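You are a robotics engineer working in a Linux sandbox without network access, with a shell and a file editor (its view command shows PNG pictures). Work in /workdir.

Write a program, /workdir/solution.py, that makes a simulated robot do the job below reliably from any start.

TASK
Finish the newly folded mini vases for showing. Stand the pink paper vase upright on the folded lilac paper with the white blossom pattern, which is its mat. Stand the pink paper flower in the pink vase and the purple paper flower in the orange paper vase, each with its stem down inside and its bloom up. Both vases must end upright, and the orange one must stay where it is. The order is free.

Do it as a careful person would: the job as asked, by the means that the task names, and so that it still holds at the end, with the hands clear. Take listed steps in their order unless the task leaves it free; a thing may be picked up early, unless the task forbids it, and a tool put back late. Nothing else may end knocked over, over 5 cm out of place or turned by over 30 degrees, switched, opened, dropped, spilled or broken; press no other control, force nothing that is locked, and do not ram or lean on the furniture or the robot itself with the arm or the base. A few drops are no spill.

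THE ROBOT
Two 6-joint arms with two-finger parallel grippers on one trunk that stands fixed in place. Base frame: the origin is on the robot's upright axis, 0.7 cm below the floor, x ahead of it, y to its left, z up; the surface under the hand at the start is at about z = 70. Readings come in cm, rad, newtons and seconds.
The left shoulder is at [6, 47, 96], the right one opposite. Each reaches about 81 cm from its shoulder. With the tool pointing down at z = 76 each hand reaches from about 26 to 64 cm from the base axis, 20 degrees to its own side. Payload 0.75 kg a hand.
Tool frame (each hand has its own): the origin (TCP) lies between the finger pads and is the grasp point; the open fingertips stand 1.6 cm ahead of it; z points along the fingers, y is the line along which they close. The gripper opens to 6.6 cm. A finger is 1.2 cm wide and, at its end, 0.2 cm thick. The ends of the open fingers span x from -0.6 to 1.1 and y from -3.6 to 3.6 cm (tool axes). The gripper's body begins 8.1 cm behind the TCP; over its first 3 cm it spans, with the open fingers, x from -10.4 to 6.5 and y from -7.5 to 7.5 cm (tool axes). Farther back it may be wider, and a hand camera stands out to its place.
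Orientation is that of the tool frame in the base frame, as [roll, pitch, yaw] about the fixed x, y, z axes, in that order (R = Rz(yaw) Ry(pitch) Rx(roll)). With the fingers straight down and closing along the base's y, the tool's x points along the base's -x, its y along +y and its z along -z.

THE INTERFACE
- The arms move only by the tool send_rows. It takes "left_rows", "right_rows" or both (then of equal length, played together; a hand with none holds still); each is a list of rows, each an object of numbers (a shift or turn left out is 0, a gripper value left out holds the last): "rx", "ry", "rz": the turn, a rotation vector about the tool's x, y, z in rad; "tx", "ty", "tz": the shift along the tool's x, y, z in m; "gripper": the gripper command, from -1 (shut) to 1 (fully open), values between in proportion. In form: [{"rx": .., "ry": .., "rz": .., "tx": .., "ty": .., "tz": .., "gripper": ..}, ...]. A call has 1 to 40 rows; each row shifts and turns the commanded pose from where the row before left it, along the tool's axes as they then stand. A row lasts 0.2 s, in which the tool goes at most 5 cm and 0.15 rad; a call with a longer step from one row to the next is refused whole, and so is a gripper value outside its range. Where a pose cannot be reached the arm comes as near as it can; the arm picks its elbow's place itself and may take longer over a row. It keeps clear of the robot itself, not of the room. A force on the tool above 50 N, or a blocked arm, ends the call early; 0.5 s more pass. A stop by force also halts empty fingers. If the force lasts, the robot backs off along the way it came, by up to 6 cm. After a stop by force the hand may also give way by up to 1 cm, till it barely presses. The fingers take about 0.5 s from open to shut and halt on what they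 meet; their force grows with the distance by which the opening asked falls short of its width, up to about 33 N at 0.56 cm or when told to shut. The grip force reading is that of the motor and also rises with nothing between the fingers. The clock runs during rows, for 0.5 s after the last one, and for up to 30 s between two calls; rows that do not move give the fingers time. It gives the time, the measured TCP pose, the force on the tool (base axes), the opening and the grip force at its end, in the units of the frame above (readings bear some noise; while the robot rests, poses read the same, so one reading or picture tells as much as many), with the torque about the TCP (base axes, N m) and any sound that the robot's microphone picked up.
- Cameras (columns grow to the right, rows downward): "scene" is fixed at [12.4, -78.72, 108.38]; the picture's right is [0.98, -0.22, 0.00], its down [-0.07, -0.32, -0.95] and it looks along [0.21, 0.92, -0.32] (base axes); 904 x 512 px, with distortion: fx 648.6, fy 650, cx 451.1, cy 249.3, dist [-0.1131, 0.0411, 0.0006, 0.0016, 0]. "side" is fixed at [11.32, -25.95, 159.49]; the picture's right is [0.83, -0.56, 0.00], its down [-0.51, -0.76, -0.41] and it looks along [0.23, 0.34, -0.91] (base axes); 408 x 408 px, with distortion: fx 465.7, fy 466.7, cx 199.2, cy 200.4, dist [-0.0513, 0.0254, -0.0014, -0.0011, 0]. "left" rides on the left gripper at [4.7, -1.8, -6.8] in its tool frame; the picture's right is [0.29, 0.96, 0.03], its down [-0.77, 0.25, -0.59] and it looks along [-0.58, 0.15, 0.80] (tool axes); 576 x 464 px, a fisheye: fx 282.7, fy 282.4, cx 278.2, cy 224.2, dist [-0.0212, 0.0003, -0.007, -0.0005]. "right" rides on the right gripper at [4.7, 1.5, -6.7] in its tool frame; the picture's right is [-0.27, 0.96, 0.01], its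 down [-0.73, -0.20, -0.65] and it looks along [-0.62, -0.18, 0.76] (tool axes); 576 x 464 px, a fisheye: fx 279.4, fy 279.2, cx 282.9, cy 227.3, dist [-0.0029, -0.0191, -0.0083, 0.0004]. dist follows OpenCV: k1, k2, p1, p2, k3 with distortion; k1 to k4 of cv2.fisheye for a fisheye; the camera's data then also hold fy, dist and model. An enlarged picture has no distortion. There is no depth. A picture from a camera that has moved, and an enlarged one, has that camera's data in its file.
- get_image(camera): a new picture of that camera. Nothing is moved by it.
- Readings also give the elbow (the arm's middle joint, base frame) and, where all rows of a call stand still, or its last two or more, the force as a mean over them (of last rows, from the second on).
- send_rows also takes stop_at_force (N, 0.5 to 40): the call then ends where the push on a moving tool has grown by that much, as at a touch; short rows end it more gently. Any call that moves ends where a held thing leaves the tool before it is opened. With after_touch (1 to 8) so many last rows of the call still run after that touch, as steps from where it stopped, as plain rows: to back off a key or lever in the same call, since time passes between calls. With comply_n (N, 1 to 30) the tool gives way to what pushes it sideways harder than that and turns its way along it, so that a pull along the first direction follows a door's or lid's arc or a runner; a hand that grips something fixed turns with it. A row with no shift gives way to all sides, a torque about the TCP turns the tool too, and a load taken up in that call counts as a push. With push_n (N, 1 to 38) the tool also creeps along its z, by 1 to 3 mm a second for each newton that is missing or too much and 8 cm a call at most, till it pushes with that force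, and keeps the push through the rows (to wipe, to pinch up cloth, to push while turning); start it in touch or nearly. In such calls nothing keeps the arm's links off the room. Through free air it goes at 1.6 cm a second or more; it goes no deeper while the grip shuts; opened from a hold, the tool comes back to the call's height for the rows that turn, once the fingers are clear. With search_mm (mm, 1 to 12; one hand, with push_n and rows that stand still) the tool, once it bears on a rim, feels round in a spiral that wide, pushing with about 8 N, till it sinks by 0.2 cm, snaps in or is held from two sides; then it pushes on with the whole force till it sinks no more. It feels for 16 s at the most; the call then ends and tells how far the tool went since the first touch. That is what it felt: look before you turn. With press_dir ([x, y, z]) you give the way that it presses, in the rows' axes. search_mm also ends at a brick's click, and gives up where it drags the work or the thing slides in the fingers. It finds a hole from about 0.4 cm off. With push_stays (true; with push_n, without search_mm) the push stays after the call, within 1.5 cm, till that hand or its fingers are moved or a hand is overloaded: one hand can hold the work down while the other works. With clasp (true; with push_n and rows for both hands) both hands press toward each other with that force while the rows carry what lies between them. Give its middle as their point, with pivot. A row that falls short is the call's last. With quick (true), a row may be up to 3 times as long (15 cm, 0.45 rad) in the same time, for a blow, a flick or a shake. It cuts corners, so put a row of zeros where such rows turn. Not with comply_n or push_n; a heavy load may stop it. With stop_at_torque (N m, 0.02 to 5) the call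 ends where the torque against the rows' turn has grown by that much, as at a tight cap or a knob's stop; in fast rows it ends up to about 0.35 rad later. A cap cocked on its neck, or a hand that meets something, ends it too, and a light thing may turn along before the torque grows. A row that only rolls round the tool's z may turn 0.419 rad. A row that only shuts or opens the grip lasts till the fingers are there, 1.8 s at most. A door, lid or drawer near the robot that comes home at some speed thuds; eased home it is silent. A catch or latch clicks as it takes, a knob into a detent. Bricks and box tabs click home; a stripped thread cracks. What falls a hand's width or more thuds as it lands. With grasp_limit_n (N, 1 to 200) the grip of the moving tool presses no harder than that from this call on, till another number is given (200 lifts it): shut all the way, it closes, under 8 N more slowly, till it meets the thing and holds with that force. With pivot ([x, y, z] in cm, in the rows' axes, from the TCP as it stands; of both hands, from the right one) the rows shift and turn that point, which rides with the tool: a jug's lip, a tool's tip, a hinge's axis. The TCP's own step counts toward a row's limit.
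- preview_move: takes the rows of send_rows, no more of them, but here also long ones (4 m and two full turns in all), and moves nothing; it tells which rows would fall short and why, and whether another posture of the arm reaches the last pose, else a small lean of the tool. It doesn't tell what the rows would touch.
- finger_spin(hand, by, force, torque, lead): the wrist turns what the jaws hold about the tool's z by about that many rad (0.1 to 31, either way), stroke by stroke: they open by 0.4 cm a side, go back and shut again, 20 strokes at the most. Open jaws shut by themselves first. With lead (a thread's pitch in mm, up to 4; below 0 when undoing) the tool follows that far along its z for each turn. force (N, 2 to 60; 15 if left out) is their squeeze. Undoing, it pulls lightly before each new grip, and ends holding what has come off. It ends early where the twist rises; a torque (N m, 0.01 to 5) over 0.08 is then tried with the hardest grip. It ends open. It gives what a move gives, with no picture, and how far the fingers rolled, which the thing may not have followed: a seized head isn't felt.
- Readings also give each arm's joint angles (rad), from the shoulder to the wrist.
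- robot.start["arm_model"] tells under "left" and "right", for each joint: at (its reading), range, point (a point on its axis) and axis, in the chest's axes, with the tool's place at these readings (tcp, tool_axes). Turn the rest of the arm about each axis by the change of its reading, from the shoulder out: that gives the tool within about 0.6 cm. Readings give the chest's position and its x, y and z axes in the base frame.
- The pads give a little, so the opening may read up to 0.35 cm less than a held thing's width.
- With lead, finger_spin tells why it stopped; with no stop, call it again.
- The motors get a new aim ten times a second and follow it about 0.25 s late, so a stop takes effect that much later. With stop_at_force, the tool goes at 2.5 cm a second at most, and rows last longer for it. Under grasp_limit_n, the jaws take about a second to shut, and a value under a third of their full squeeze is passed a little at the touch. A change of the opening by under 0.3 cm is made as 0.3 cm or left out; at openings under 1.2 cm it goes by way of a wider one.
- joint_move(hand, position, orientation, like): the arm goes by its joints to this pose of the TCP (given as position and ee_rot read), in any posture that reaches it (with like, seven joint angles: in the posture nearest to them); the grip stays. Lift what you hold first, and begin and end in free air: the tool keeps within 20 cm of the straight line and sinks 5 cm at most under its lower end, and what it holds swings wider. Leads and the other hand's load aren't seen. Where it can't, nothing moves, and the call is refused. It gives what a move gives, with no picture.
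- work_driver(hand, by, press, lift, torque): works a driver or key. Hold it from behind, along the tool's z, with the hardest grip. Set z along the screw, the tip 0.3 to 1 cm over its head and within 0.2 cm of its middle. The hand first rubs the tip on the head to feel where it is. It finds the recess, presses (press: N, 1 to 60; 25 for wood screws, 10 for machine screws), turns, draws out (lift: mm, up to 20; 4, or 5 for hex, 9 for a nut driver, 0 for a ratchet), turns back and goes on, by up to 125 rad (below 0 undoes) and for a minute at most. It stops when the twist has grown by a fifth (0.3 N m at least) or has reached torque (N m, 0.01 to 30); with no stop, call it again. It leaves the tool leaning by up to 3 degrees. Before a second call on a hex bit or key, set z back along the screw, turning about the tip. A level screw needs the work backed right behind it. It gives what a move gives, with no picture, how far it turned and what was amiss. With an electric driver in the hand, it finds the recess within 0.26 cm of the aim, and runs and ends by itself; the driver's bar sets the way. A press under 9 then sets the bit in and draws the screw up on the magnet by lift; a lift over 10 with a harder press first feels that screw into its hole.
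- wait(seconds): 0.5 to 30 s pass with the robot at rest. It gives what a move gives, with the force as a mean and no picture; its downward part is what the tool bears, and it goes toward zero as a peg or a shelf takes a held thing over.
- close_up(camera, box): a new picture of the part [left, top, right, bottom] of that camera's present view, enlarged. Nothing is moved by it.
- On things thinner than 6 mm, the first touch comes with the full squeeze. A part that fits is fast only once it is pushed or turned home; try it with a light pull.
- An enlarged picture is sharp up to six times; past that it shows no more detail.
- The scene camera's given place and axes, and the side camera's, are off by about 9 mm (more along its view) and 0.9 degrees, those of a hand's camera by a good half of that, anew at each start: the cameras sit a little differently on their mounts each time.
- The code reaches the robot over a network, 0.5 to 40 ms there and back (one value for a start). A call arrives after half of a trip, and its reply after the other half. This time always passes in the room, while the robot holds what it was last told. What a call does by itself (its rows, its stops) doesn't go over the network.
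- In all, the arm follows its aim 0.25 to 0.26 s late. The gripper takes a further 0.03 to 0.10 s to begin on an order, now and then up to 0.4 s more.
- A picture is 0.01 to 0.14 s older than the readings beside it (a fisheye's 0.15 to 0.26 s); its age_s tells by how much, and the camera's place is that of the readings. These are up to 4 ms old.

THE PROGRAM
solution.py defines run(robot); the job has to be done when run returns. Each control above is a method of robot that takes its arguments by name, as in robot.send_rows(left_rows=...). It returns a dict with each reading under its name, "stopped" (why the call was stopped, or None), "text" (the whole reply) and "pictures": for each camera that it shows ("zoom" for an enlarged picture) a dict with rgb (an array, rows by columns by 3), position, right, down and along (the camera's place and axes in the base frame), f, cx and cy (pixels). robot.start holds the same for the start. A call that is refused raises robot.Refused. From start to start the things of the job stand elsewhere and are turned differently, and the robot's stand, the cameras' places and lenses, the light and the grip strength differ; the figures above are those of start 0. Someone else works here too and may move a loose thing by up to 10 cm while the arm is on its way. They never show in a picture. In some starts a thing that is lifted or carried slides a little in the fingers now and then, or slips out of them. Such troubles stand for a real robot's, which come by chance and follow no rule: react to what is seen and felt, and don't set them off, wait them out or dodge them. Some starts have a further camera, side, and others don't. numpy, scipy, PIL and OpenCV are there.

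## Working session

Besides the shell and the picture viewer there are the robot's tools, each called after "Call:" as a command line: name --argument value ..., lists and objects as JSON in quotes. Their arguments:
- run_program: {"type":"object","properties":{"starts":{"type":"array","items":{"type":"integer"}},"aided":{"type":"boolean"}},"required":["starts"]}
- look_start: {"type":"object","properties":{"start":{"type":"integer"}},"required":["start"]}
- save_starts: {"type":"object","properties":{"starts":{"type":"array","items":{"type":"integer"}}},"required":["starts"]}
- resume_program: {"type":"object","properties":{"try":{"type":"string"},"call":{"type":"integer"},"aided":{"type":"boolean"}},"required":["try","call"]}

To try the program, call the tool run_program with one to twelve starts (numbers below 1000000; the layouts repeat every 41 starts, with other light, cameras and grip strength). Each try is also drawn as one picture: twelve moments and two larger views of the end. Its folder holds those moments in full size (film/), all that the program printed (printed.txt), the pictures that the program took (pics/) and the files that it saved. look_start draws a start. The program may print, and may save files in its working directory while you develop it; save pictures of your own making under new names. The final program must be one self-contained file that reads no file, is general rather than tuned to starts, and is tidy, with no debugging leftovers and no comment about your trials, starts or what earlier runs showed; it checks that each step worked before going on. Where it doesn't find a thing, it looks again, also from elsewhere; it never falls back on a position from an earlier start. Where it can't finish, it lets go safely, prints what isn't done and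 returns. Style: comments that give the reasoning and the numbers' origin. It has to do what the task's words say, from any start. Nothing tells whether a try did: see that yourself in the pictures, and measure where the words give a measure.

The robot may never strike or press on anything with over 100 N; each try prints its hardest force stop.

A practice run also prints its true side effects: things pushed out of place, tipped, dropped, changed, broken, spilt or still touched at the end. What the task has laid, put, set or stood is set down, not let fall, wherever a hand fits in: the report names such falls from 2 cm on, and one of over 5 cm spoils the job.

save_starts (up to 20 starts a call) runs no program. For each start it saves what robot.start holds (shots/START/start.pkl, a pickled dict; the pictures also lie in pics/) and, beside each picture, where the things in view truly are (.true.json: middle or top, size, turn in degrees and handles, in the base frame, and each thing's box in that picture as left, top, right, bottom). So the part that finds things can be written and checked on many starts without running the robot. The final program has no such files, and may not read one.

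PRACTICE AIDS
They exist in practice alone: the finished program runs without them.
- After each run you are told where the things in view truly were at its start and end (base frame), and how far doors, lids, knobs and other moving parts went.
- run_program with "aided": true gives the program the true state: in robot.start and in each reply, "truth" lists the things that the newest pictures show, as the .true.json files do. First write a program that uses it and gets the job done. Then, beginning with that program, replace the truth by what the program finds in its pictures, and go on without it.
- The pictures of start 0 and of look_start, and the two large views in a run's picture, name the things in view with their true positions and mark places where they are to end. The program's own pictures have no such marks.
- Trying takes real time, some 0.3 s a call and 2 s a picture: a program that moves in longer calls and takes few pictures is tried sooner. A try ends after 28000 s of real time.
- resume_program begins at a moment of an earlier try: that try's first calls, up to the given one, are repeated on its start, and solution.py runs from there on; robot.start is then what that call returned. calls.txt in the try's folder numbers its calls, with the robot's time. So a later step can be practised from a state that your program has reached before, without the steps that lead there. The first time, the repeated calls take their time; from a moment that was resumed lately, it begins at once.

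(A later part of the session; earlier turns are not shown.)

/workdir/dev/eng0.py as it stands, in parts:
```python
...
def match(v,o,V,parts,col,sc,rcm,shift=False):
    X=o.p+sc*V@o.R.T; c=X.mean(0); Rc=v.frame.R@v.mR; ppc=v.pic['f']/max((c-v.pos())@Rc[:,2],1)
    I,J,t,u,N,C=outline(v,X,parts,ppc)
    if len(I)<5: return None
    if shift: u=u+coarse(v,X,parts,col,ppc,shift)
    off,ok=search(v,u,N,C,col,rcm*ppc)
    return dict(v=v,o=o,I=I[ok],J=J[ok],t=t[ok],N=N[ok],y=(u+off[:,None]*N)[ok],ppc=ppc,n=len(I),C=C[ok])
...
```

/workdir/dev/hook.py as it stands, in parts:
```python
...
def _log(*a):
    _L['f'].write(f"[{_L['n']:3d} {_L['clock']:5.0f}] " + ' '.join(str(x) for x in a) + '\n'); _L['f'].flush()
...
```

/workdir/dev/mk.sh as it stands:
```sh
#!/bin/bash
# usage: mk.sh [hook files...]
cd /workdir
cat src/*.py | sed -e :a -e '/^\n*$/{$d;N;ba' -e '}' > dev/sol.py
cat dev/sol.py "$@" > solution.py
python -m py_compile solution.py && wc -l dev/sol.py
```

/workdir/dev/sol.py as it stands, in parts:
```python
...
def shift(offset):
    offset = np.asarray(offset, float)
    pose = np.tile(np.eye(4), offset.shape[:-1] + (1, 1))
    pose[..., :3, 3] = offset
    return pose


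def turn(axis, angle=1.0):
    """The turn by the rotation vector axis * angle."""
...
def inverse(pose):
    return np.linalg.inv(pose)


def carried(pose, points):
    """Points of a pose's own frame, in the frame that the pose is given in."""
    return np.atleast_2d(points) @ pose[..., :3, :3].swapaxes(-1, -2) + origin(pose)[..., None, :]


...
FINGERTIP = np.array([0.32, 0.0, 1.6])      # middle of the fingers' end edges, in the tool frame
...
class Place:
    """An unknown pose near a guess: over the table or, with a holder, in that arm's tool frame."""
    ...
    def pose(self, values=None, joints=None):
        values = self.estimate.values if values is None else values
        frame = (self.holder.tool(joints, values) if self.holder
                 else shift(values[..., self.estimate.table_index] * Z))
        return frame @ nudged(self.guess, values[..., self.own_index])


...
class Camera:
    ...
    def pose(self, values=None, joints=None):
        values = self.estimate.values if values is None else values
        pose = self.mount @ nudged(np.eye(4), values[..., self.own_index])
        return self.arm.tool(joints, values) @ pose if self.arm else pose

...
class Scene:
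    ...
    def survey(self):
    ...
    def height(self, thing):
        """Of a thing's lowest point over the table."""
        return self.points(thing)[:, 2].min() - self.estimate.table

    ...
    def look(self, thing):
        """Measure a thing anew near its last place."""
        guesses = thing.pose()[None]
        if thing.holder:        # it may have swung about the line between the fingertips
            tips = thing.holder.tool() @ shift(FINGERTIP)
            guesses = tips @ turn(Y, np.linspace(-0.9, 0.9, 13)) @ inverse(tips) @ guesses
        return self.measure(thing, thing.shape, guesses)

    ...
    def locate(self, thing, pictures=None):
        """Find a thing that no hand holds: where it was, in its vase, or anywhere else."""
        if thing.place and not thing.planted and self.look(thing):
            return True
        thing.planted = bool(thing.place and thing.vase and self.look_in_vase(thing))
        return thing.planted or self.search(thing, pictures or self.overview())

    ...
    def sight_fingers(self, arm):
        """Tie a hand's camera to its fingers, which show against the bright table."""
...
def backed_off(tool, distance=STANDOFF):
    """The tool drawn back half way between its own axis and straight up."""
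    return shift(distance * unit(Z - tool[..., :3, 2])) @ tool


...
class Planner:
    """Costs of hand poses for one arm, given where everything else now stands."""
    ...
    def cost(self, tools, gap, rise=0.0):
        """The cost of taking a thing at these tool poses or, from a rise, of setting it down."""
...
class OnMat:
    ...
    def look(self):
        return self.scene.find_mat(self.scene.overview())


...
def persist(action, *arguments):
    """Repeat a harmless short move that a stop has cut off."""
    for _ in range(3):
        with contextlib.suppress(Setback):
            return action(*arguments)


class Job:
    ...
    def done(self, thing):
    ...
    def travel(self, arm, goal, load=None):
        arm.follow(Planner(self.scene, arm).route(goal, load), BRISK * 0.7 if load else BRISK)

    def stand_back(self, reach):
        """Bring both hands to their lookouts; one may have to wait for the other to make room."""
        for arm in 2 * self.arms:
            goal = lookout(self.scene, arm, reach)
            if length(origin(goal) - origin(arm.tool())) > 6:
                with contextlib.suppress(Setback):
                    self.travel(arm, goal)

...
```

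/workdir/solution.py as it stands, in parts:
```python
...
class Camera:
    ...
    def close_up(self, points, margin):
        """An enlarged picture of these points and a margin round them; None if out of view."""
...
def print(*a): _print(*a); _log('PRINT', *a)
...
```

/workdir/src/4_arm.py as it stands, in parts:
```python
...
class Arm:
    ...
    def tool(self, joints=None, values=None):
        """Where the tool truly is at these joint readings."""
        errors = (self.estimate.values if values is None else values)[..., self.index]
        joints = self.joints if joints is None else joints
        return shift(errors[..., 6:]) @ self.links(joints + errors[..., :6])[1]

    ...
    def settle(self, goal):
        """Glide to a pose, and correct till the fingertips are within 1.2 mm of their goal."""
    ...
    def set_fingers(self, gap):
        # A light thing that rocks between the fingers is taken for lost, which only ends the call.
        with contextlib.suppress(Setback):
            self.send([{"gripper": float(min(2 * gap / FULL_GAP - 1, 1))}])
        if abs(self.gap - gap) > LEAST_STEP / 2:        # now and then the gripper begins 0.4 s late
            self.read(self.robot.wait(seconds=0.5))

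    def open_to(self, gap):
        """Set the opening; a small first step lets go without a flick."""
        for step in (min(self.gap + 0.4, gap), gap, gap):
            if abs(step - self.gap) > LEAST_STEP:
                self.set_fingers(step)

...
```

```bash
cd /workdir
cat > dev/lg.sh <<'EOF'
#!/bin/bash
# usage: lg.sh RUN_startN from to
awk -v a=$2 -v b=$3 '{ if (match($0,/^\[ *[0-9]+/)) { n=substr($0,2,RLENGTH-1)+0; if (n>=a && n<=b) print } }' /workdir/runs/$1/log.txt | sed -E 's/\[#[^]]*\]//; s/np.float64//g; s/\[ *([0-9]+) +[0-9]+\] */\1 /' | cut -c1-${4:-200}
EOF
chmod +x dev/lg.sh; dev/lg.sh 032_start11 129 240; echo; dev/lg.sh 032_start11 344 412
```

```text
129 note purple flower True  err scene:1.5 right:0.7 left:0.8 side:2.2 of 4 at [33.7, 31.1, 80.2] tilt 0 TRUE off [0.4, -0.3, 0.2] tilt 0
129 mat True ([67.7, 16.1, 79.8], (16.2), ('TRUE off', [0.1, 0.0, 0.2]))
129 table 79.61 scale 1.033 clutter 2615
129 MOVE the pink flower left InVase cost 0.0 z [-0.42, 0.0, -0.91] x [-0.91, 0.0, 0.42] 0.0s
130 travel left [49.1, 11.1, 88.2] off [-0.04, -0.06, 0.02] q [0.56, 0.73, 1.12, 0.42, 1.23, 1.82]
131 fingers #131:1.00/1.00 [(0.5)]
136 note pink flower True  err scene:0.7 right:0.8 left:1.8 side:1.4 of 4 at [47.9, 6.0, 80.2] tilt 0 TRUE off [0.3, -0.2, 0.2] tilt 0
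138 settle 2 calls; off [-0.0, -0.03, -0.03] F [6.4, -3.4, 4.8]
142 note pink flower True  err scene:0.6 right:0.7 left:1.6 side:1.4 of 4 at [47.8, 6.0, 80.2] tilt 0 TRUE off [0.2, -0.2, 0.2] tilt 0
146 settle 4 calls; off [0.01, -0.11, 0.04] F [-1.9, 2.1, 3.1]
150 note pink flower True  err scene:0.5 right:0.7 left:1.8 side:1.4 of 4 at [47.8, 6.1, 80.2] tilt 0 TRUE off [0.2, -0.1, 0.2] tilt 0
151 settle 1 calls; off [-0.09, -0.08, 0.0] F [-8.5, 5.5, 2.0]
181 pinch 3.37:0.0 3.08:0.9 3.29:0.2 3.01:0.1 False d -0.06 low 0.30
188 note pink flower True  err scene:0.7 right:0.6 left:1.7 side:1.4 of 4 at [47.5, 4.9, 80.2] tilt 0 TRUE off [0.3, -0.2, 0.2] tilt 0
189 settle 1 calls; off [-0.08, -0.05, 0.07] F [-18.1, 12.5, 1.3]
193 note pink flower True  err scene:0.7 right:0.6 left:1.3 side:1.4 of 4 at [47.5, 4.9, 80.2] tilt 0 TRUE off [0.3, -0.2, 0.2] tilt 0
196 settle 3 calls; off [-0.09, -0.06, -0.03] F [4.2, -1.4, 5.0]
200 note pink flower True  err scene:0.5 right:0.6 left:1.8 side:1.2 of 4 at [47.4, 4.9, 80.2] tilt 0 TRUE off [0.2, -0.2, 0.2] tilt 0
202 settle 2 calls; off [-0.04, 0.03, 0.06] F [-19.0, 11.4, 5.0]
232 pinch 3.33:0.1 3.05:0.5 3.26:0.1 2.97:0.0 False d -0.08 low 0.23
239 note pink flower True  err scene:0.9 right:0.7 left:1.8 side:1.4 of 4 at [47.4, 3.7, 80.2] tilt 1 TRUE off [0.3, -0.1, 0.2] tilt 0

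344 note purple flower True  err scene:1.6 right:0.8 left:0.7 side:2.0 of 4 at [33.6, 31.2, 80.3] tilt 0 TRUE off [0.3, -0.2, 0.3] tilt 0
344 mat True ([67.5, 16.1, 79.9], (16.2), ('TRUE off', [-0.1, 0.0, 0.3]))
344 table 79.72 scale 1.034 clutter 2472
344 MOVE the pink flower left InVase cost 0.4 z [-0.57, 0.0, -0.82] x [-0.82, 0.0, 0.57] 0.0s
347 travel left [43.7, 1.5, 88.0] off [0.04, 0.04, -0.06] q [0.7, 0.77, 1.12, 0.6, 1.1, 1.81]
348 fingers #348:1.00/1.00 [(0.7)]
353 note pink flower True  err scene:0.6 right:0.4 left:1.0 side:1.4 of 4 at [42.2, -4.2, 80.3] tilt 0 TRUE off [0.3, -0.1, 0.3] tilt 0
359 settle 6 calls; off [-0.17, 0.05, -0.41] F [12.9, -12.6, -6.2]
363 note pink flower True  err scene:0.6 right:0.4 left:1.3 side:1.5 of 4 at [42.2, -4.2, 80.3] tilt 0 TRUE off [0.3, -0.1, 0.3] tilt 0
368 settle 5 calls; off [-0.01, -0.01, -0.04] F [-4.3, 5.0, -5.7]
372 note pink flower True  err scene:0.6 right:0.4 left:1.1 side:1.2 of 4 at [42.2, -4.2, 80.3] tilt 0 TRUE off [0.3, -0.1, 0.3] tilt 0
377 settle 5 calls; off [0.02, 0.05, -0.06] F [-3.1, 2.0, -5.3]
395 pinch 3.76:0.1 3.47:0.0 3.69:0.1 3.39:1.1 True d -0.08 low 0.20
400 note pink flower held True  err scene:1.3 right:0.4 left:1.1 side:1.8 of 4 at [42.1, -4.6, 80.3] tilt 1 TRUE off [0.3, -0.2, 0.3] tilt 0 tip [3.22, 0.09, 2.7] z [-0.57, -0.0, -0.82] F 0.1
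406 note pink flower True  err scene:0.7 right:0.3 left:1.3 side:1.7 of 4 at [42.1, -4.5, 80.3] tilt 0 TRUE off [0.3, -0.1, 0.3] tilt 0
412 settle 6 calls; off [0.14, -0.16, 0.04] F [-3.9, 4.9, 3.4]
```

```bash
cd /workdir; cp -r src src_bloomgrip; cat > dev/exp9.py <<'EOF'
import numpy as np, cv2
from scipy.spatial.transform import Rotation as R
def run(robot):
    ims=[]
    def shot():
        a=robot.close_up(camera='scene',box=[560,240,680,360])['pictures']['zoom']['rgb']
        b=robot.close_up(camera='right',box=[170,110,400,340])['pictures']['zoom']['rgb']
        ims.append(np.vstack([cv2.resize(x,(260,260),interpolation=cv2.INTER_AREA) for x in (a,b)]))
    M=R.from_euler('xyz',robot.start['right_ee_rot']).as_matrix()
    def mv(d,n):
        v=M.T@np.array(d)/100/n
        return robot.send_rows(right_rows=[dict(zip(('tx','ty','tz'),map(float,v)))]*n)['right_position']
    shot(); print(robot.start['right_position'],M[:,2])
    robot.send_rows(right_rows=[{'gripper':2*(robot.start['right_finger_gap']+.3)/6.6-1}]); shot()
    back=-M[:,2]*[1,1,0]; back/=np.linalg.norm(back); back[2]=.1
    for d in (1,1,1,3):
        print(mv(back*d,4*d)); shot()
    cv2.imwrite('seq.png',np.hstack(ims)[...,::-1])
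EOF
cp dev/exp9.py solution.py
```

```text
(no output)
```

Call:
resume_program --try "020_start0" --call 175

```text
start 0: the program ran to its end; ended at 154 s after 17 calls; force stops 0; side effects: pink vase tipped; picture: runs/033_start0/film.png
truly, at the start (base frame, cm): pink paper vase middle [32.0, -13.2, 72.5], turned 102.0 degrees; lilac blossom paper middle [51.5, -9.5, 70.2], its own corners [[55.6, -3.0, 70.1], [54.0, -16.8, 70.1], [54.0, -16.8, 70.1], [55.6, -3.0, 70.1]], 51% lying open; purple paper flower middle [31.0, 1.0, 70.5], turned -175.0 degrees; orange paper vase top [41.1, 11.0, 70.2], turned 36.0 degrees; pink paper flower middle [39.9, -25.4, 70.5], turned 108.0 degrees; pink paper vase top [32.0, -13.2, 70.2], turned 102.0 degrees; bone folder middle [46.7, -35.9, 70.3], turned -18.0 degrees; orange paper vase middle [41.1, 11.0, 72.5], turned 36.0 degrees; wooden plaque middle [36.9, -43.1, 70.2], turned -69.0 degrees; eraser middle [45.1, -44.9, 70.6], turned -86.0 degrees; yellow paper cube figure middle [62.2, -27.6, 71.2], turned 104.0 degrees; cotton swab middle [58.3, 3.6, 73.3], turned -123.0 degrees; cotton swab middle [58.5, 3.5, 73.3], turned -4.0 degrees; black felt pen cap middle [57.1, -46.2, 70.6], turned -91.0 degrees; cotton swab middle [58.7, 2.9, 73.3], turned -31.0 degrees; cotton swab middle [59.0, 2.7, 73.7], turned -6.0 degrees
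truly, at the end (base frame, cm): pink paper vase middle [50.0, -8.1, 72.0], turned -107.0 degrees; lilac blossom paper middle [51.5, -9.5, 70.1], its own corners [[55.6, -2.9, 70.1], [54.1, -16.7, 70.1], [54.1, -16.7, 70.2], [55.6, -2.9, 70.2]], 51% lying open; purple paper flower middle [31.0, 1.0, 70.5], turned -175.0 degrees; orange paper vase top [41.1, 11.0, 70.2], turned 36.0 degrees; pink paper flower middle [47.9, -7.7, 71.6], turned 153.0 degrees; pink paper vase top [52.2, -8.5, 72.0], turned -107.0 degrees; cotton swab middle [58.7, 2.9, 73.3], turned -31.0 degrees; cotton swab middle [59.0, 2.7, 73.7], turned -6.0 degrees; cotton swab middle [58.3, 3.6, 73.3], turned -123.0 degrees; cotton swab middle [58.8, 3.0, 73.3], turned -75.0 degrees; cotton swab middle [58.5, 3.5, 73.3], turned -4.0 degrees; cotton swab middle [59.3, 2.8, 73.2], turned -114.0 degrees; cotton swab middle [59.5, 3.2, 73.1], turned -49.0 degrees; cotton swab middle [58.8, 4.0, 73.3], turned -9.0 degrees; red paper vase middle [59.2, 3.3, 71.9], turned -65.0 degrees; orange paper vase middle [41.1, 11.0, 72.5], turned 36.0 degrees
[48.93, -9.22, 76.35] [ 0.83933195  0.09158895 -0.53584825]
[48.24, -9.27, 76.0]
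[47.13, -9.24, 75.83]
[46.05, -9.83, 75.1]
[43.09, -10.22, 75.14]
```

View /workdir/runs/033_start0/seq.png

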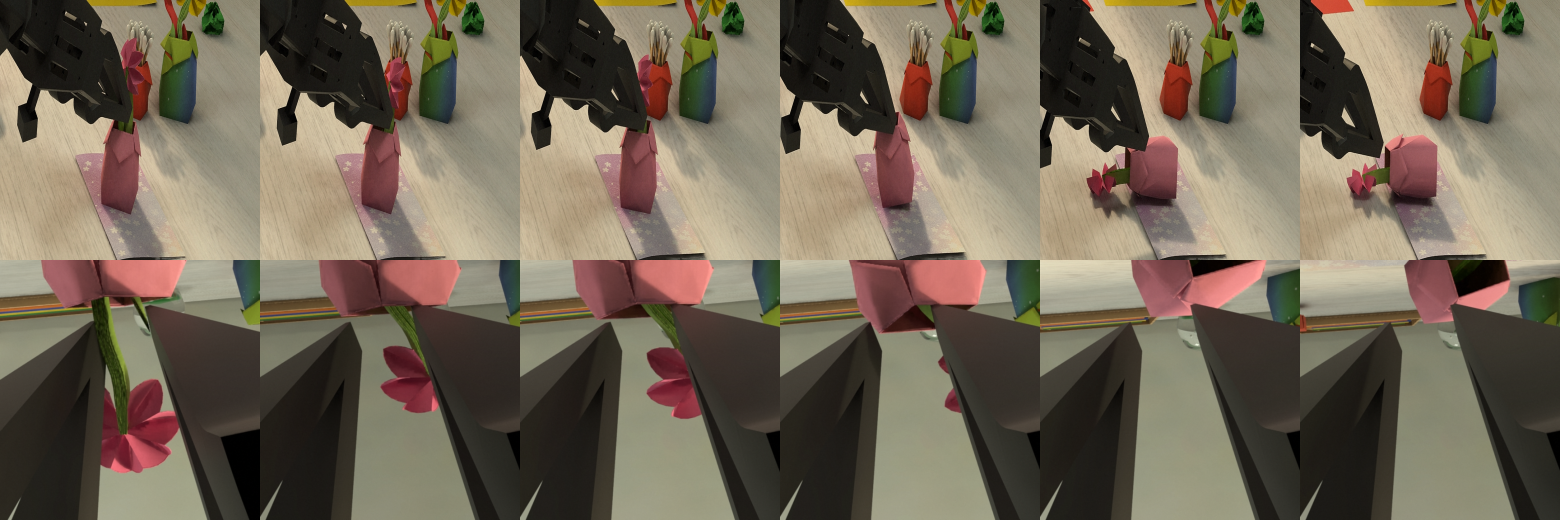

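```bash
cd /workdir && cat > dev/exp10.py <<'EOF'

def _work(self):
    scene=self.scene; self.stand_back(24); scene.survey(); s=self.estimate.scale
    down = turn(Y, np.pi) @ shift(-FINGERTIP)
    def G(xc,lean,side,low=.25):
        lean=np.radians(lean)   # xc: the bloom-side corner
        return shift([xc*self.estimate.scale-.49*np.cos(lean),0,low+.49*abs(np.sin(lean))])@turn(Y,lean)@turn(Z,side)@down
    opts=[(max(float(Planner(scene,arm,[t]).cost((t.pose()@G(2.5,l,side))[None],6)[0]) for l in (0,20)),i,j,side) for i,t in enumerate(scene.things) if t.vase and t.found for j,arm in enumerate(self.arms) for side in (0,np.pi)]
    c,i,j,side=min(opts); thing,arm=scene.things[i],self.arms[j]
    self.travel(arm,backed_off(thing.pose()@G(2.5,10,side))); scene.sight_fingers(arm)
    for xc,lean in ((2.3,0),(2.1,20),(2.0,0),(2.3,20),(1.8,20),(2.55,0),(2.5,20),(1.7,0),(4.7,0),(4.5,0),(4.45,20),(3.4,0)):
        arm.open_to(5.4)
        for d in (2.5,0,0):
            scene.locate(thing); arm.settle(backed_off(thing.pose()@G(xc,lean,side,.3),d))
        s=self.estimate.scale
        def corner(): return carried(inverse(thing.pose())@arm.tool(),FINGERTIP+np.outer([-.49,.49],X))
        c0=corner(); arm.set_fingers(4.3*s); seq=[]
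        while arm.gap>1.9*s:
            arm.set_fingers(arm.gap-.225); seq.append(f'{arm.gap/s:.2f}:{arm.squeeze}')
            if arm.squeeze>.7: break
        scene.locate(thing); c1=corner(); start=arm.tool()
        thing.place=Place(self.estimate,thing.pose(),[1]*6,arm)
        persist(arm.glide,shift(1.5*Z)@start); F=arm.squeeze; scene.look(thing); c2=corner(); h=scene.height(thing)
        _log(f'EXP {xc} {lean}: x {c0[:,0].max()/s:.2f}>{c1[:,0].max()/s:.2f} low {c0[:,2].min():.2f}>{c2[:,2].min():.2f}',' '.join(seq[-3:]),f'F {F} h {h:.1f}','OK' if F>.35 and h>.6 else '--')
        arm.settle(shift(.1*Z)@start); thing.place=Place(self.estimate,thing.pose(),[1]*6)
        arm.open_to(5.4); persist(arm.glide,shift(2.5*Z)@start)
Job.work=_work
Job.report=lambda self: None
EOF
dev/mk.sh dev/hook.py dev/exp10.py
```

```text
1519 dev/sol.py
```

Call:
run_program --starts '[11,7,9,5]' --aided true

```text
start 11: the program ran to its end; ended at 493 s after 567 calls; force stops 0; side effects: purple flower broken; pink vase lies mostly off the cloth; picture: runs/034_start11/film.png
truly, at the start (base frame, cm): pink paper vase middle [39.5, 15.7, 82.2], turned 21.0 degrees; lilac blossom paper middle [67.5, 15.7, 79.6], its own corners [[70.7, 23.9, 79.5], [71.9, 8.0, 79.5], [71.9, 8.0, 79.5], [70.6, 23.9, 79.5]], 51% lying open; purple paper flower middle [33.3, 31.4, 80.0], turned -48.0 degrees; orange paper vase top [63.4, 44.3, 79.7], turned -67.0 degrees; pink paper flower middle [47.6, 6.2, 80.0], turned 77.0 degrees; pink paper vase top [39.5, 15.7, 79.7], turned 21.0 degrees; bone folder middle [58.1, -16.3, 79.8], turned -61.0 degrees; orange paper vase middle [63.4, 44.3, 82.2], turned -67.0 degrees; cotton swab middle [67.7, 38.4, 83.7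], turned -117.0 degrees; cotton swab middle [68.0, 38.3, 83.7], turned 1.0 degrees; cotton swab middle [68.3, 37.5, 83.8], turned -26.0 degrees; cotton swab middle [68.3, 39.0, 83.8], turned -4.0 degrees; cotton swab middle [68.5, 38.2, 83.8], turned -86.0 degrees; cotton swab middle [68.8, 37.3, 84.2], turned -1.0 degrees; cotton swab middle [68.5, 37.7, 83.8], turned -70.0 degrees; cotton swab middle [68.7, 37.5, 83.8], turned 46.0 degrees
truly, at the end (base frame, cm): pink paper vase middle [40.1, 14.5, 82.2], turned 20.0 degrees; lilac blossom paper middle [67.5, 15.7, 79.6], its own corners [[70.7, 23.9, 79.5], [71.9, 8.0, 79.5], [71.9, 8.0, 79.5], [70.6, 23.9, 79.5]], 51% lying open; purple paper flower middle [37.8, 32.2, 79.8], turned -59.0 degrees; orange paper vase top [63.4, 44.3, 79.7], turned -67.0 degrees; pink paper flower middle [47.6, 6.2, 80.0], turned 77.0 degrees; pink paper vase top [40.1, 14.5, 79.7], turned 20.0 degrees; orange paper vase middle [63.4, 44.3, 82.2], turned -67.0 degrees; cotton swab middle [67.7, 38.4, 83.7], turned -117.0 degrees; cotton swab middle [68.0, 38.3, 83.7], turned 1.0 degrees; cotton swab middle [68.5, 37.7, 83.8], turned -70.0 degrees; cotton swab middle [68.5, 38.2, 83.8], turned -86.0 degrees; cotton swab middle [68.8, 37.3, 84.2], turned -1.0 degrees; cotton swab middle [68.7, 37.5, 83.8], turned 46.0 degrees; cotton swab middle [68.3, 39.0, 83.8], turned -4.0 degrees; cotton swab middle [68.8, 38.2, 83.8], turned -83.0 degrees; cotton swab middle [68.8, 38.6, 83.8], turned -29.0 degrees

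start 7: the program ran to its end; ended at 186 s after 169 calls; force stops 0; side effects: pink vase lies mostly off the cloth; picture: runs/034_start7/film.png
truly, at the start (base frame, cm): pink paper vase middle [29.7, -0.2, 73.5], turned -42.0 degrees; lilac blossom paper middle [53.9, -3.6, 71.1], its own corners [[58.2, 3.1, 70.9], [56.5, -11.2, 70.9], [56.5, -11.2, 71.0], [58.2, 3.1, 71.0]], 51% lying open; purple paper flower middle [40.9, 11.1, 71.4], turned 69.0 degrees; orange paper vase top [35.1, 15.7, 71.1], turned 46.0 degrees; pink paper flower middle [32.2, -18.4, 71.4], turned -162.0 degrees; pink paper vase top [29.7, -0.2, 71.1], turned -42.0 degrees; orange paper vase middle [35.1, 15.7, 73.5], turned 46.0 degrees; cotton swab middle [58.6, 7.9, 74.9], turned -47.0 degrees; cotton swab middle [58.5, 8.3, 74.5], turned -72.0 degrees; cotton swab middle [59.1, 8.4, 74.5], turned -129.0 degrees; cotton swab middle [59.4, 8.6, 74.5], turned -76.0 degrees; cotton swab middle [58.9, 7.8, 74.4], turned -156.0 degrees; cotton swab middle [59.2, 8.1, 74.4], turned -84.0 degrees; cotton swab middle [59.1, 7.7, 74.5], turned -103.0 degrees; cotton swab middle [59.5, 8.3, 74.5], turned -144.0 degrees; cotton swab middle [59.7, 8.2, 74.5], turned -100.0 degrees
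truly, at the end (base frame, cm): pink paper vase middle [29.7, -0.2, 73.5], turned -42.0 degrees; lilac blossom paper middle [53.9, -3.6, 71.1], its own corners [[58.2, 3.1, 70.9], [56.5, -11.2, 70.9], [56.5, -11.2, 71.0], [58.2, 3.1, 71.0]], 51% lying open; purple paper flower middle [40.9, 11.1, 71.4], turned 69.0 degrees; orange paper vase top [35.1, 15.7, 71.1], turned 46.0 degrees; pink paper flower middle [26.9, -25.8, 71.4], turned 170.0 degrees; pink paper vase top [29.7, -0.2, 71.1], turned -42.0 degrees; bone folder middle [48.4, -36.1, 71.2], turned -12.0 degrees; wooden plaque middle [38.9, -46.4, 71.1], turned -125.0 degrees; wooden plaque middle [35.9, -56.4, 71.1], turned -91.0 degrees; eraser middle [52.4, -46.0, 71.5], turned -47.0 degrees; ink pad lid middle [46.3, -53.2, 72.4], turned to -0.0 degrees (shut 0.0, open 120.0); ink pad middle [46.5, -53.0, 71.5], turned -61.0 degrees; black felt pen cap middle [59.7, -41.5, 71.5], turned -91.0 degrees; yellow paper cube figure middle [64.8, -22.5, 72.2], turned -141.0 degrees; pink felt pen cap middle [59.8, -46.2, 71.5], turned -84.0 degrees; red origami paper middle [53.7, 40.6, 71.0], its own corners [[46.9, 48.1, 70.9], [46.3, 33.8, 71.2], [60.6, 33.1, 70.9], [61.2, 47.4, 71.2]], 100% lying open
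truly, parts that move: ink pad lid turns from 0 (shut) to 120 (open) degrees: -0 at the start, -0 to -0 on the way, -0 at the end
CRASH

start 9: the program ran to its end; ended at 495 s after 560 calls; force stops 0; side effects: pink vase tipped; pink vase lies mostly off the cloth; picture: runs/034_start9/film.png
truly, at the start (base frame, cm): pink paper vase middle [40.2, -11.2, 72.2], turned -164.0 degrees; lilac blossom paper middle [50.4, -7.4, 69.8], its own corners [[53.8, -0.5, 69.7], [53.8, -14.4, 69.7], [53.7, -14.4, 69.7], [53.7, -0.5, 69.7]], 51% lying open; purple paper flower middle [23.0, 15.1, 70.2], turned -33.0 degrees; orange paper vase top [49.9, 16.3, 69.9], turned -43.0 degrees; pink paper flower middle [36.2, -23.5, 70.2], turned 37.0 degrees; pink paper vase top [40.2, -11.2, 69.9], turned -164.0 degrees; bone folder middle [42.9, -38.4, 70.0], turned -9.0 degrees; orange paper vase middle [49.9, 16.3, 72.2], turned -43.0 degrees; yellow paper cube figure middle [62.5, -24.0, 70.9], turned -38.0 degrees; eraser middle [53.0, -43.1, 70.2], turned -105.0 degrees; cotton swab middle [57.5, 7.5, 73.8], turned -57.0 degrees; red paper cube figure middle [65.3, -17.2, 70.9], turned -47.0 degrees; cotton swab middle [57.4, 7.9, 73.4], turned -82.0 degrees; cotton swab middle [57.7, 8.7, 73.4], turned -173.0 degrees; cotton swab middle [57.6, 7.8, 73.4], turned -125.0 degrees; cotton swab middle [57.6, 7.6, 73.5], turned -9.0 degrees
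truly, at the end (base frame, cm): pink paper vase middle [38.1, -3.9, 72.2], turned -164.0 degrees; lilac blossom paper middle [50.4, -7.4, 69.8], its own corners [[53.8, -0.5, 69.7], [53.8, -14.4, 69.7], [53.7, -14.4, 69.7], [53.7, -0.5, 69.7]], 51% lying open; purple paper flower middle [23.0, 15.1, 70.2], turned -33.0 degrees; orange paper vase top [49.9, 16.3, 69.9], turned -43.0 degrees; pink paper flower middle [38.8, -22.3, 70.2], turned 46.0 degrees; pink paper vase top [38.1, -3.9, 74.6], turned -164.0 degrees; bone folder middle [42.9, -38.4, 70.0], turned -9.0 degrees; yellow paper cube figure middle [62.5, -24.0, 70.9], turned -38.0 degrees; red paper cube figure middle [65.3, -17.2, 70.9], turned -47.0 degrees; black felt pen cap middle [60.2, -43.3, 70.3], turned -84.0 degrees; cotton swab middle [57.9, 7.2, 73.5], turned -112.0 degrees; cotton swab middle [57.5, 7.5, 73.8], turned -57.0 degrees; cotton swab middle [57.8, 7.3, 73.3], turned -165.0 degrees; cotton swab middle [57.4, 7.9, 73.4], turned -82.0 degrees; cotton swab middle [58.2, 7.4, 73.2], turned -99.0 degrees; cotton swab middle [57.6, 7.8, 73.4], turned -125.0 degrees

start 5: the program ran to its end; ended at 394 s after 453 calls; force stops 0; side effects: pink vase lies mostly off the cloth; picture: runs/034_start5/film.png
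truly, at the start (base frame, cm): pink paper vase middle [34.6, -16.1, 71.9], turned 86.0 degrees; lilac blossom paper middle [53.3, -6.6, 69.6], its own corners [[57.2, 0.0, 69.5], [56.2, -13.8, 69.5], [56.1, -13.8, 69.5], [57.1, 0.0, 69.5]], 51% lying open; purple paper flower middle [34.2, 12.3, 70.0], turned -153.0 degrees; orange paper vase top [56.9, 12.0, 69.6], turned 93.0 degrees; pink paper flower middle [58.0, -16.0, 70.0], turned -173.0 degrees; pink paper vase top [34.6, -16.1, 69.6], turned 86.0 degrees; bone folder middle [45.1, -29.8, 69.7], turned 34.0 degrees; eraser middle [49.7, -36.2, 70.0], turned -101.0 degrees; wooden plaque middle [45.4, -47.6, 69.7], turned -71.0 degrees; yellow paper cube figure middle [63.7, -23.4, 70.7], turned -44.0 degrees; black felt pen cap middle [60.5, -43.0, 70.0], turned -88.0 degrees; pink felt pen cap middle [60.8, -47.5, 70.0], turned -81.0 degrees; black felt pen middle [65.2, -42.8, 70.0], turned -88.0 degrees; red paper cube figure middle [67.5, -18.5, 70.5], turned -105.0 degrees; pink felt pen middle [65.5, -46.8, 70.0], turned -81.0 degrees; wooden plaque middle [37.6, -55.2, 69.7], turned -77.0 degrees
truly, at the end (base frame, cm): pink paper vase middle [34.6, -16.1, 71.9], turned 86.0 degrees; lilac blossom paper middle [53.3, -6.6, 69.6], its own corners [[57.2, 0.0, 69.5], [56.2, -13.8, 69.5], [56.1, -13.8, 69.5], [57.1, 0.0, 69.5]], 51% lying open; purple paper flower middle [29.8, 10.0, 70.0], turned -151.0 degrees; orange paper vase top [56.9, 12.0, 69.6], turned 93.0 degrees; pink paper flower middle [58.0, -16.0, 70.0], turned -173.0 degrees; pink paper vase top [34.6, -16.1, 69.6], turned 86.0 degrees; orange paper vase middle [56.9, 12.0, 71.9], turned 93.0 degrees; cotton swab middle [60.9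, 7.5, 73.2], turned -141.0 degrees; cotton swab middle [61.1, 6.7, 73.2], turned -50.0 degrees; cotton swab middle [61.2, 7.3, 73.2], turned -23.0 degrees; cotton swab middle [61.3, 6.7, 73.2], turned -94.0 degrees; cotton swab middle [61.4, 6.3, 73.6], turned -25.0 degrees; cotton swab middle [61.4, 6.5, 73.2], turned 22.0 degrees; cotton swab middle [61.5, 7.1, 73.2], turned -110.0 degrees; cotton swab middle [61.7, 7.8, 73.2], turned -28.0 degrees; red paper vase middle [61.8, 6.9, 71.6], turned -84.0 degrees
truly, parts that move: ink pad lid turns from 0 (shut) to 120 (open) degrees: -0 at the start, -0 to -0 on the way, -0 at the end
CRASH
```

```bash
cd /workdir && for d in runs/034_*; do echo == $d; grep -A8 -E "CRASH" $d/log.txt | tail -3; grep EXP $d/log.txt | cut -c17-; done
```

```text
== runs/034_start11
2.3 0: x 2.33>1.29 low 0.36>1.66 2.42:0.1 2.10:0.0 1.82:0.0 F 0.0 h -0.1 --
2.1 20: x 2.11>1.24 low 0.30>2.04 2.43:0.0 2.14:0.0 1.85:0.1 F 0.1 h -0.0 --
2.0 0: x 1.97>1.11 low 0.37>1.92 2.32:0.1 2.03:0.0 1.74:0.0 F 0.0 h -0.1 --
2.3 20: x 2.28>1.41 low 0.34>1.72 2.21:0.0 1.93:0.1 1.64:0.0 F 0.0 h -0.0 --
1.8 20: x 1.86>0.65 low 0.26>0.42 2.21:0.0 1.93:0.0 1.64:0.3 F 0.7 h 0.1 --
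2.55 0: x 2.53>-0.85 low 0.24>1.47 2.22:0.1 1.94:0.0 1.64:0.0 F 0.0 h 0.0 --
2.5 20: x 2.46>0.19 low 0.21>1.49 2.44:0.1 2.15:0.0 1.86:0.1 F 0.0 h -0.0 --
1.7 0: x 1.68>-0.33 low 0.28>1.41 2.22:0.0 1.94:0.1 1.65:0.1 F 0.1 h 0.0 --
4.7 0: x 4.71>4.77 low 0.31>2.13 3.45:0.0 3.16:0.1 2.91:0.9 F 0.1 h -0.6 --
4.5 0: x 4.46>12.72 low 0.26>1.50 2.45:0.1 2.12:0.1 1.84:0.1 F 0.1 h -0.0 --
4.45 20: x 4.38>4.25 low 0.33>2.23 2.23:0.1 1.95:0.0 1.66:0.0 F 0.0 h -0.5 --
3.4 0: x 3.38>3.34 low 0.32>2.58 3.42:0.4 3.32:0.1 3.10:2.9 F 0.1 h -0.4 --
== runs/034_start5
    ~~~~~~~~^^
  File "solution.py", line 1647, in _work
    scene.locate(thing); arm.settle(backed_off(thing.pose()@G(xc,lean,side,.3),d))
2.3 0: x 2.34>1.56 low 0.30>1.37 2.32:0.0 1.97:0.1 1.66:0.0 F 0.1 h -0.0 --
2.1 20: x 2.19>1.51 low 0.35>1.76 2.32:0.0 2.00:0.0 1.66:0.0 F 0.0 h 0.0 --
2.0 0: x 1.97>1.48 low 0.22>1.90 2.33:0.0 2.01:0.1 1.67:0.2 F 0.0 h -0.0 --
2.3 20: x 2.25>1.56 low 0.21>1.74 2.33:0.2 2.01:0.1 1.67:0.2 F 0.0 h -0.0 --
1.8 20: x 1.75>1.50 low 0.37>1.93 2.33:0.1 2.01:0.0 1.67:0.0 F 0.0 h -0.0 --
2.55 0: x 2.60>1.52 low 0.23>1.86 2.33:0.0 2.01:0.0 1.67:0.0 F 0.0 h -0.0 --
2.5 20: x 2.52>1.53 low 0.33>1.79 2.33:0.1 2.01:0.0 1.67:0.1 F 0.1 h -0.0 --
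1.7 0: x 1.73>1.47 low 0.28>1.80 2.33:0.0 2.01:0.0 1.67:0.0 F 0.1 h -0.0 --
4.7 0: x 4.60>4.57 low 0.34>0.33 3.65:0.1 3.34:0.1 3.17:3.5 F 3.5 h 1.5 OK
4.5 0: x 4.56>4.61 low 0.27>0.33 3.60:0.1 3.31:0.4 3.13:3.8 F 3.5 h 1.4 OK
== runs/034_start7
    ~~~~~~~~^^
  File "solution.py", line 1647, in _work
    scene.locate(thing); arm.settle(backed_off(thing.pose()@G(xc,lean,side,.3),d))
2.3 0: x 2.26>1.64 low 0.35>1.77 2.49:0.1 2.17:0.0 1.84:0.1 F 0.0 h -0.0 --
2.1 20: x 2.14>0.89 low 0.33>1.81 2.49:0.1 2.17:0.0 1.84:0.0 F 0.0 h -0.0 --
2.0 0: x 2.06>1.09 low 0.30>1.76 2.50:0.1 2.18:0.1 1.85:0.0 F 0.0 h 0.0 --
== runs/034_start9
2.3 0: x 2.34>1.48 low 0.25>1.66 2.44:0.0 2.11:0.0 1.80:0.0 F 0.2 h -0.0 --
2.1 20: x 2.20>1.51 low 0.34>1.72 2.44:0.1 2.11:0.0 1.80:0.0 F 0.0 h 0.0 --
2.0 0: x 1.92>1.57 low 0.32>1.75 2.44:0.0 2.11:0.0 1.80:0.1 F 0.1 h -0.0 --
2.3 20: x 2.27>1.53 low 0.26>1.70 2.44:0.1 2.11:0.2 1.80:0.0 F 0.2 h -0.0 --
1.8 20: x 1.83>1.58 low 0.40>1.89 2.44:0.0 2.11:0.1 1.80:0.0 F 0.1 h -0.0 --
2.55 0: x 2.65>1.62 low 0.35>1.82 2.34:0.1 2.04:0.0 1.71:0.1 F 0.0 h 0.0 --
2.5 20: x 2.55>2.08 low 0.31>1.48 3.41:0.1 3.07:0.1 2.78:0.8 F 0.0 h 0.0 --
1.7 0: x 1.68>1.48 low 0.26>1.66 2.44:0.0 2.14:0.1 1.80:0.0 F 0.0 h 0.0 --
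4.7 0: x 4.75>4.84 low 0.26>0.41 3.41:0.0 3.07:0.0 2.90:2.8 F 2.9 h 1.3 OK
4.5 0: x 4.42>4.65 low 0.39>1.88 3.63:0.1 3.31:0.0 3.05:0.9 F 0.2 h -0.0 --
4.45 20: x 4.45>5.34 low 0.37>1.87 2.29:0.1 1.96:0.2 1.73:2.1 F 0.1 h 0.0 --
3.4 0: x 3.30>3.46 low 0.32>2.27 3.33:0.1 3.03:0.1 2.75:1.2 F 0.2 h -0.0 --
```

```bash
cd /workdir; grep " mat " runs/032_start4/log.txt | sed -E 's/np.float64//g' | cut -c1-110 | head -8; echo; dev/lg.sh 032_start6 73 192 170; echo; dev/lg.sh 032_start12 430 446 150 | grep purple; dev/lg.sh 032_start12 450 510 150 | grep "purple"
```

```text
[ 22    10]   mat True ([37.4, -34.3, 71.4], (14.8), ('TRUE off', [-0.5, 0.3, 0.3]))
[ 74    68]   mat True ([38.1, -34.5, 71.3], (14.8), ('TRUE off', [0.2, 0.1, 0.2]))
[ 88    81]   mat True ([38.0, -34.4, 71.3], (14.8), ('TRUE off', [0.1, 0.2, 0.2]))
[118   101]   mat True ([61.5, 2.6, 71.3], (14.1), ('TRUE off', [23.6, 37.2, 0.2]))
[138   101]   mat True ([37.9, -34.3, 71.2], (14.8), ('TRUE off', [0.0, 0.3, 0.1]))
[306   257]   mat True ([61.5, 2.4, 71.2], (14.1), ('TRUE off', [23.6, 37.0, 0.1]))
[326   257]   mat True ([38.0, -34.4, 71.2], (14.8), ('TRUE off', [0.1, 0.2, 0.1]))
[360   291]   mat True ([61.3, 2.7, 71.2], (14.1), ('TRUE off', [23.4, 37.3, 0.1]))

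73 STOPPED stopped in row 1 (right hand): the held thing left the tool; the commanded pose is now the measured one | clock: 76.2
73 pinch 4.22:0.0 3.97:0.9 4.14:0.0 3.87:2.4 True d -0.09 low 0.83
78 note pink vase held True  err scene:2.9 right:2.0 of 2 at [31.5, -7.6, 82.1] tilt 1 TRUE off [0.7, -0.3, 0.1] tilt 0 tip [1.23, -1.33, 1.12] z [0.46, -0.46, -0.76] F 1
79 travel right [66.1, -11.2, 81.9] off [-0.47, 0.04, -0.71] q [0.51, 1.04, 0.85, 0.12, 0.61, -0.18]
83 note pink vase held True  err right:0.1 of 1 at [64.8, -11.6, 81.7] tilt 4 TRUE off [0.6, -0.1, -0.1] tilt 0 tip [1.21, -1.34, 1.18] z [0.47, -0.49, -0.74] F 2.4
87 mat True ([65.8, -11.6, 76.9], (15.5), ('TRUE off', [0.4, -0.3, 0.1]))
93 settle 6 calls; off [0.05, -0.17, -0.21] F [19.1, 10.0, -5.9]
97 note pink vase held False 
101 note pink vase held False 
102 PRINT Setback: the pink vase is not seen in the right hand.
103 travel right [66.7, -11.1, 82.1] off [-0.17, 0.03, -0.11] q [0.51, 1.03, 0.86, 0.11, 0.56, -0.21]
107 note pink vase held True  err right:0.0 of 1 at [65.7, -11.6, 82.4] tilt 0 TRUE off [0.7, -0.2, 0.0] tilt 4 tip [1.21, -1.34, 1.18] z [0.47, -0.49, -0.74] F 2.4
111 mat True ([65.8, -11.6, 76.9], (15.5), ('TRUE off', [0.4, -0.3, 0.1]))
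117 settle 6 calls; off [-0.06, -0.16, -0.24] F [-4.3, -2.9, -7.1]
121 note pink vase held False 
125 note pink vase held False 
126 PRINT Setback: the pink vase is not seen in the right hand.
127 travel right [66.7, -11.1, 82.1] off [-0.09, 0.01, -0.14] q [0.51, 1.04, 0.84, 0.11, 0.56, -0.2]
131 note pink vase held True  err right:0.0 of 1 at [65.7, -11.6, 82.4] tilt 0 TRUE off [0.6, -0.1, -0.0] tilt 3 tip [1.21, -1.34, 1.18] z [0.47, -0.49, -0.74] F 2.9
135 mat True ([65.8, -11.6, 76.9], (16.2), ('TRUE off', [0.4, -0.3, 0.1]))
141 settle 6 calls; off [-0.1, 0.01, -0.02] F [-4.2, -1.2, 4.9]
145 note pink vase held False 
149 note pink vase held False 
150 PRINT Setback: the pink vase is not seen in the right hand.
151 travel right [35.4, -11.2, 81.7] off [0.29, 0.2, 0.7] q [0.56, 0.64, 1.62, 0.91, 1.15, -2.27]
155 note pink vase held False 
159 note pink vase held False 
160 PRINT Setback: the pink vase is not seen in the right hand.
161 travel right [31.1, -11.6, 81.7] off [0.21, -0.09, 0.17] q [0.65, 0.73, 1.48, 0.7, 1.44, -2.48]
165 note pink vase held True  err scene:4.9 left:2.1 of 2 at [32.5, -12.2, 82.3] tilt 2 TRUE off [0.6, -0.3, 0.1] tilt 3 tip [1.35, -1.61, 1.12] z [0.44, -0.48, -0.76] F 
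167 settle 2 calls; off [-0.07, 0.01, 0.07] F [0.4, -1.7, 4.3]
171 travel left [20.0, 27.5, 104.0] off [0.12, 0.11, -0.06] q [0.86, -0.57, 2.18, 0.06, 1.29, -0.53]
172 travel right [29.5, -42.1, 104.0] off [0.07, -0.27, -0.14] q [-0.07, -0.43, 2.09, 0.36, 1.48, -1.52]
172 SURVEY
180 note orange vase True  err scene:0.9 right:2.3 left:2.4 side:0.8 of 4 at [55.3, -2.4, 79.7] tilt 0 TRUE off [0.7, -0.6, 0.1] tilt 0
184 note pink vase True  err scene:0.7 right:1.2 left:1.4 side:0.5 of 4 at [32.0, -12.1, 79.7] tilt 0 TRUE off [0.6, -0.5, 0.1] tilt 0
188 note pink flower True  err scene:1.2 right:2.0 left:1.4 side:1.3 of 4 at [46.8, -22.5, 77.4] tilt 0 TRUE off [0.6, -0.4, 0.2] tilt 0
192 note purple flower True  err scene:1.0 right:1.4 left:1.3 side:1.8 of 4 at [44.6, 10.2, 77.3] tilt 0 TRUE off [0.7, -0.2, 0.1] tilt 0
192 mat True ([65.7, -11.6, 76.9], (16.2), ('TRUE off', [0.3, -0.3, 0.1]))
192 table 76.69 scale 1.122 clutter 1021
192 MOVE the pink vase right OnMat cost 1.1 z [-0.45, 0.45, -0.77] x [0.54, -0.54, -0.64] 0.3s

446 note purple flower planted True  err right:0.0 of 3 at [53.2, 22.4, 76.9] tilt 130 TRUE off [0.6, 0.6, 0.0] tilt 82
446 PRINT Setback: the purple flower cannot be stood in the orange vase as they are.
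466 note purple flower planted True  err right:0.0 of 3 at [53.2, 22.4, 76.9] tilt 130 TRUE off [0.6, 0.6, 0.0] tilt 82
466 PRINT Setback: the purple flower cannot be stood in the orange vase as they are.
486 note purple flower planted True  err right:0.0 of 3 at [53.3, 22.4, 76.9] tilt 130 TRUE off [0.7, 0.6, -0.0] tilt 82
486 PRINT Setback: the purple flower cannot be stood in the orange vase as they are.
506 note purple flower planted True  err scene:0.0 of 3 at [52.9, 22.1, 77.1] tilt 82 TRUE off [0.3, 0.3, 0.2] tilt 82
```

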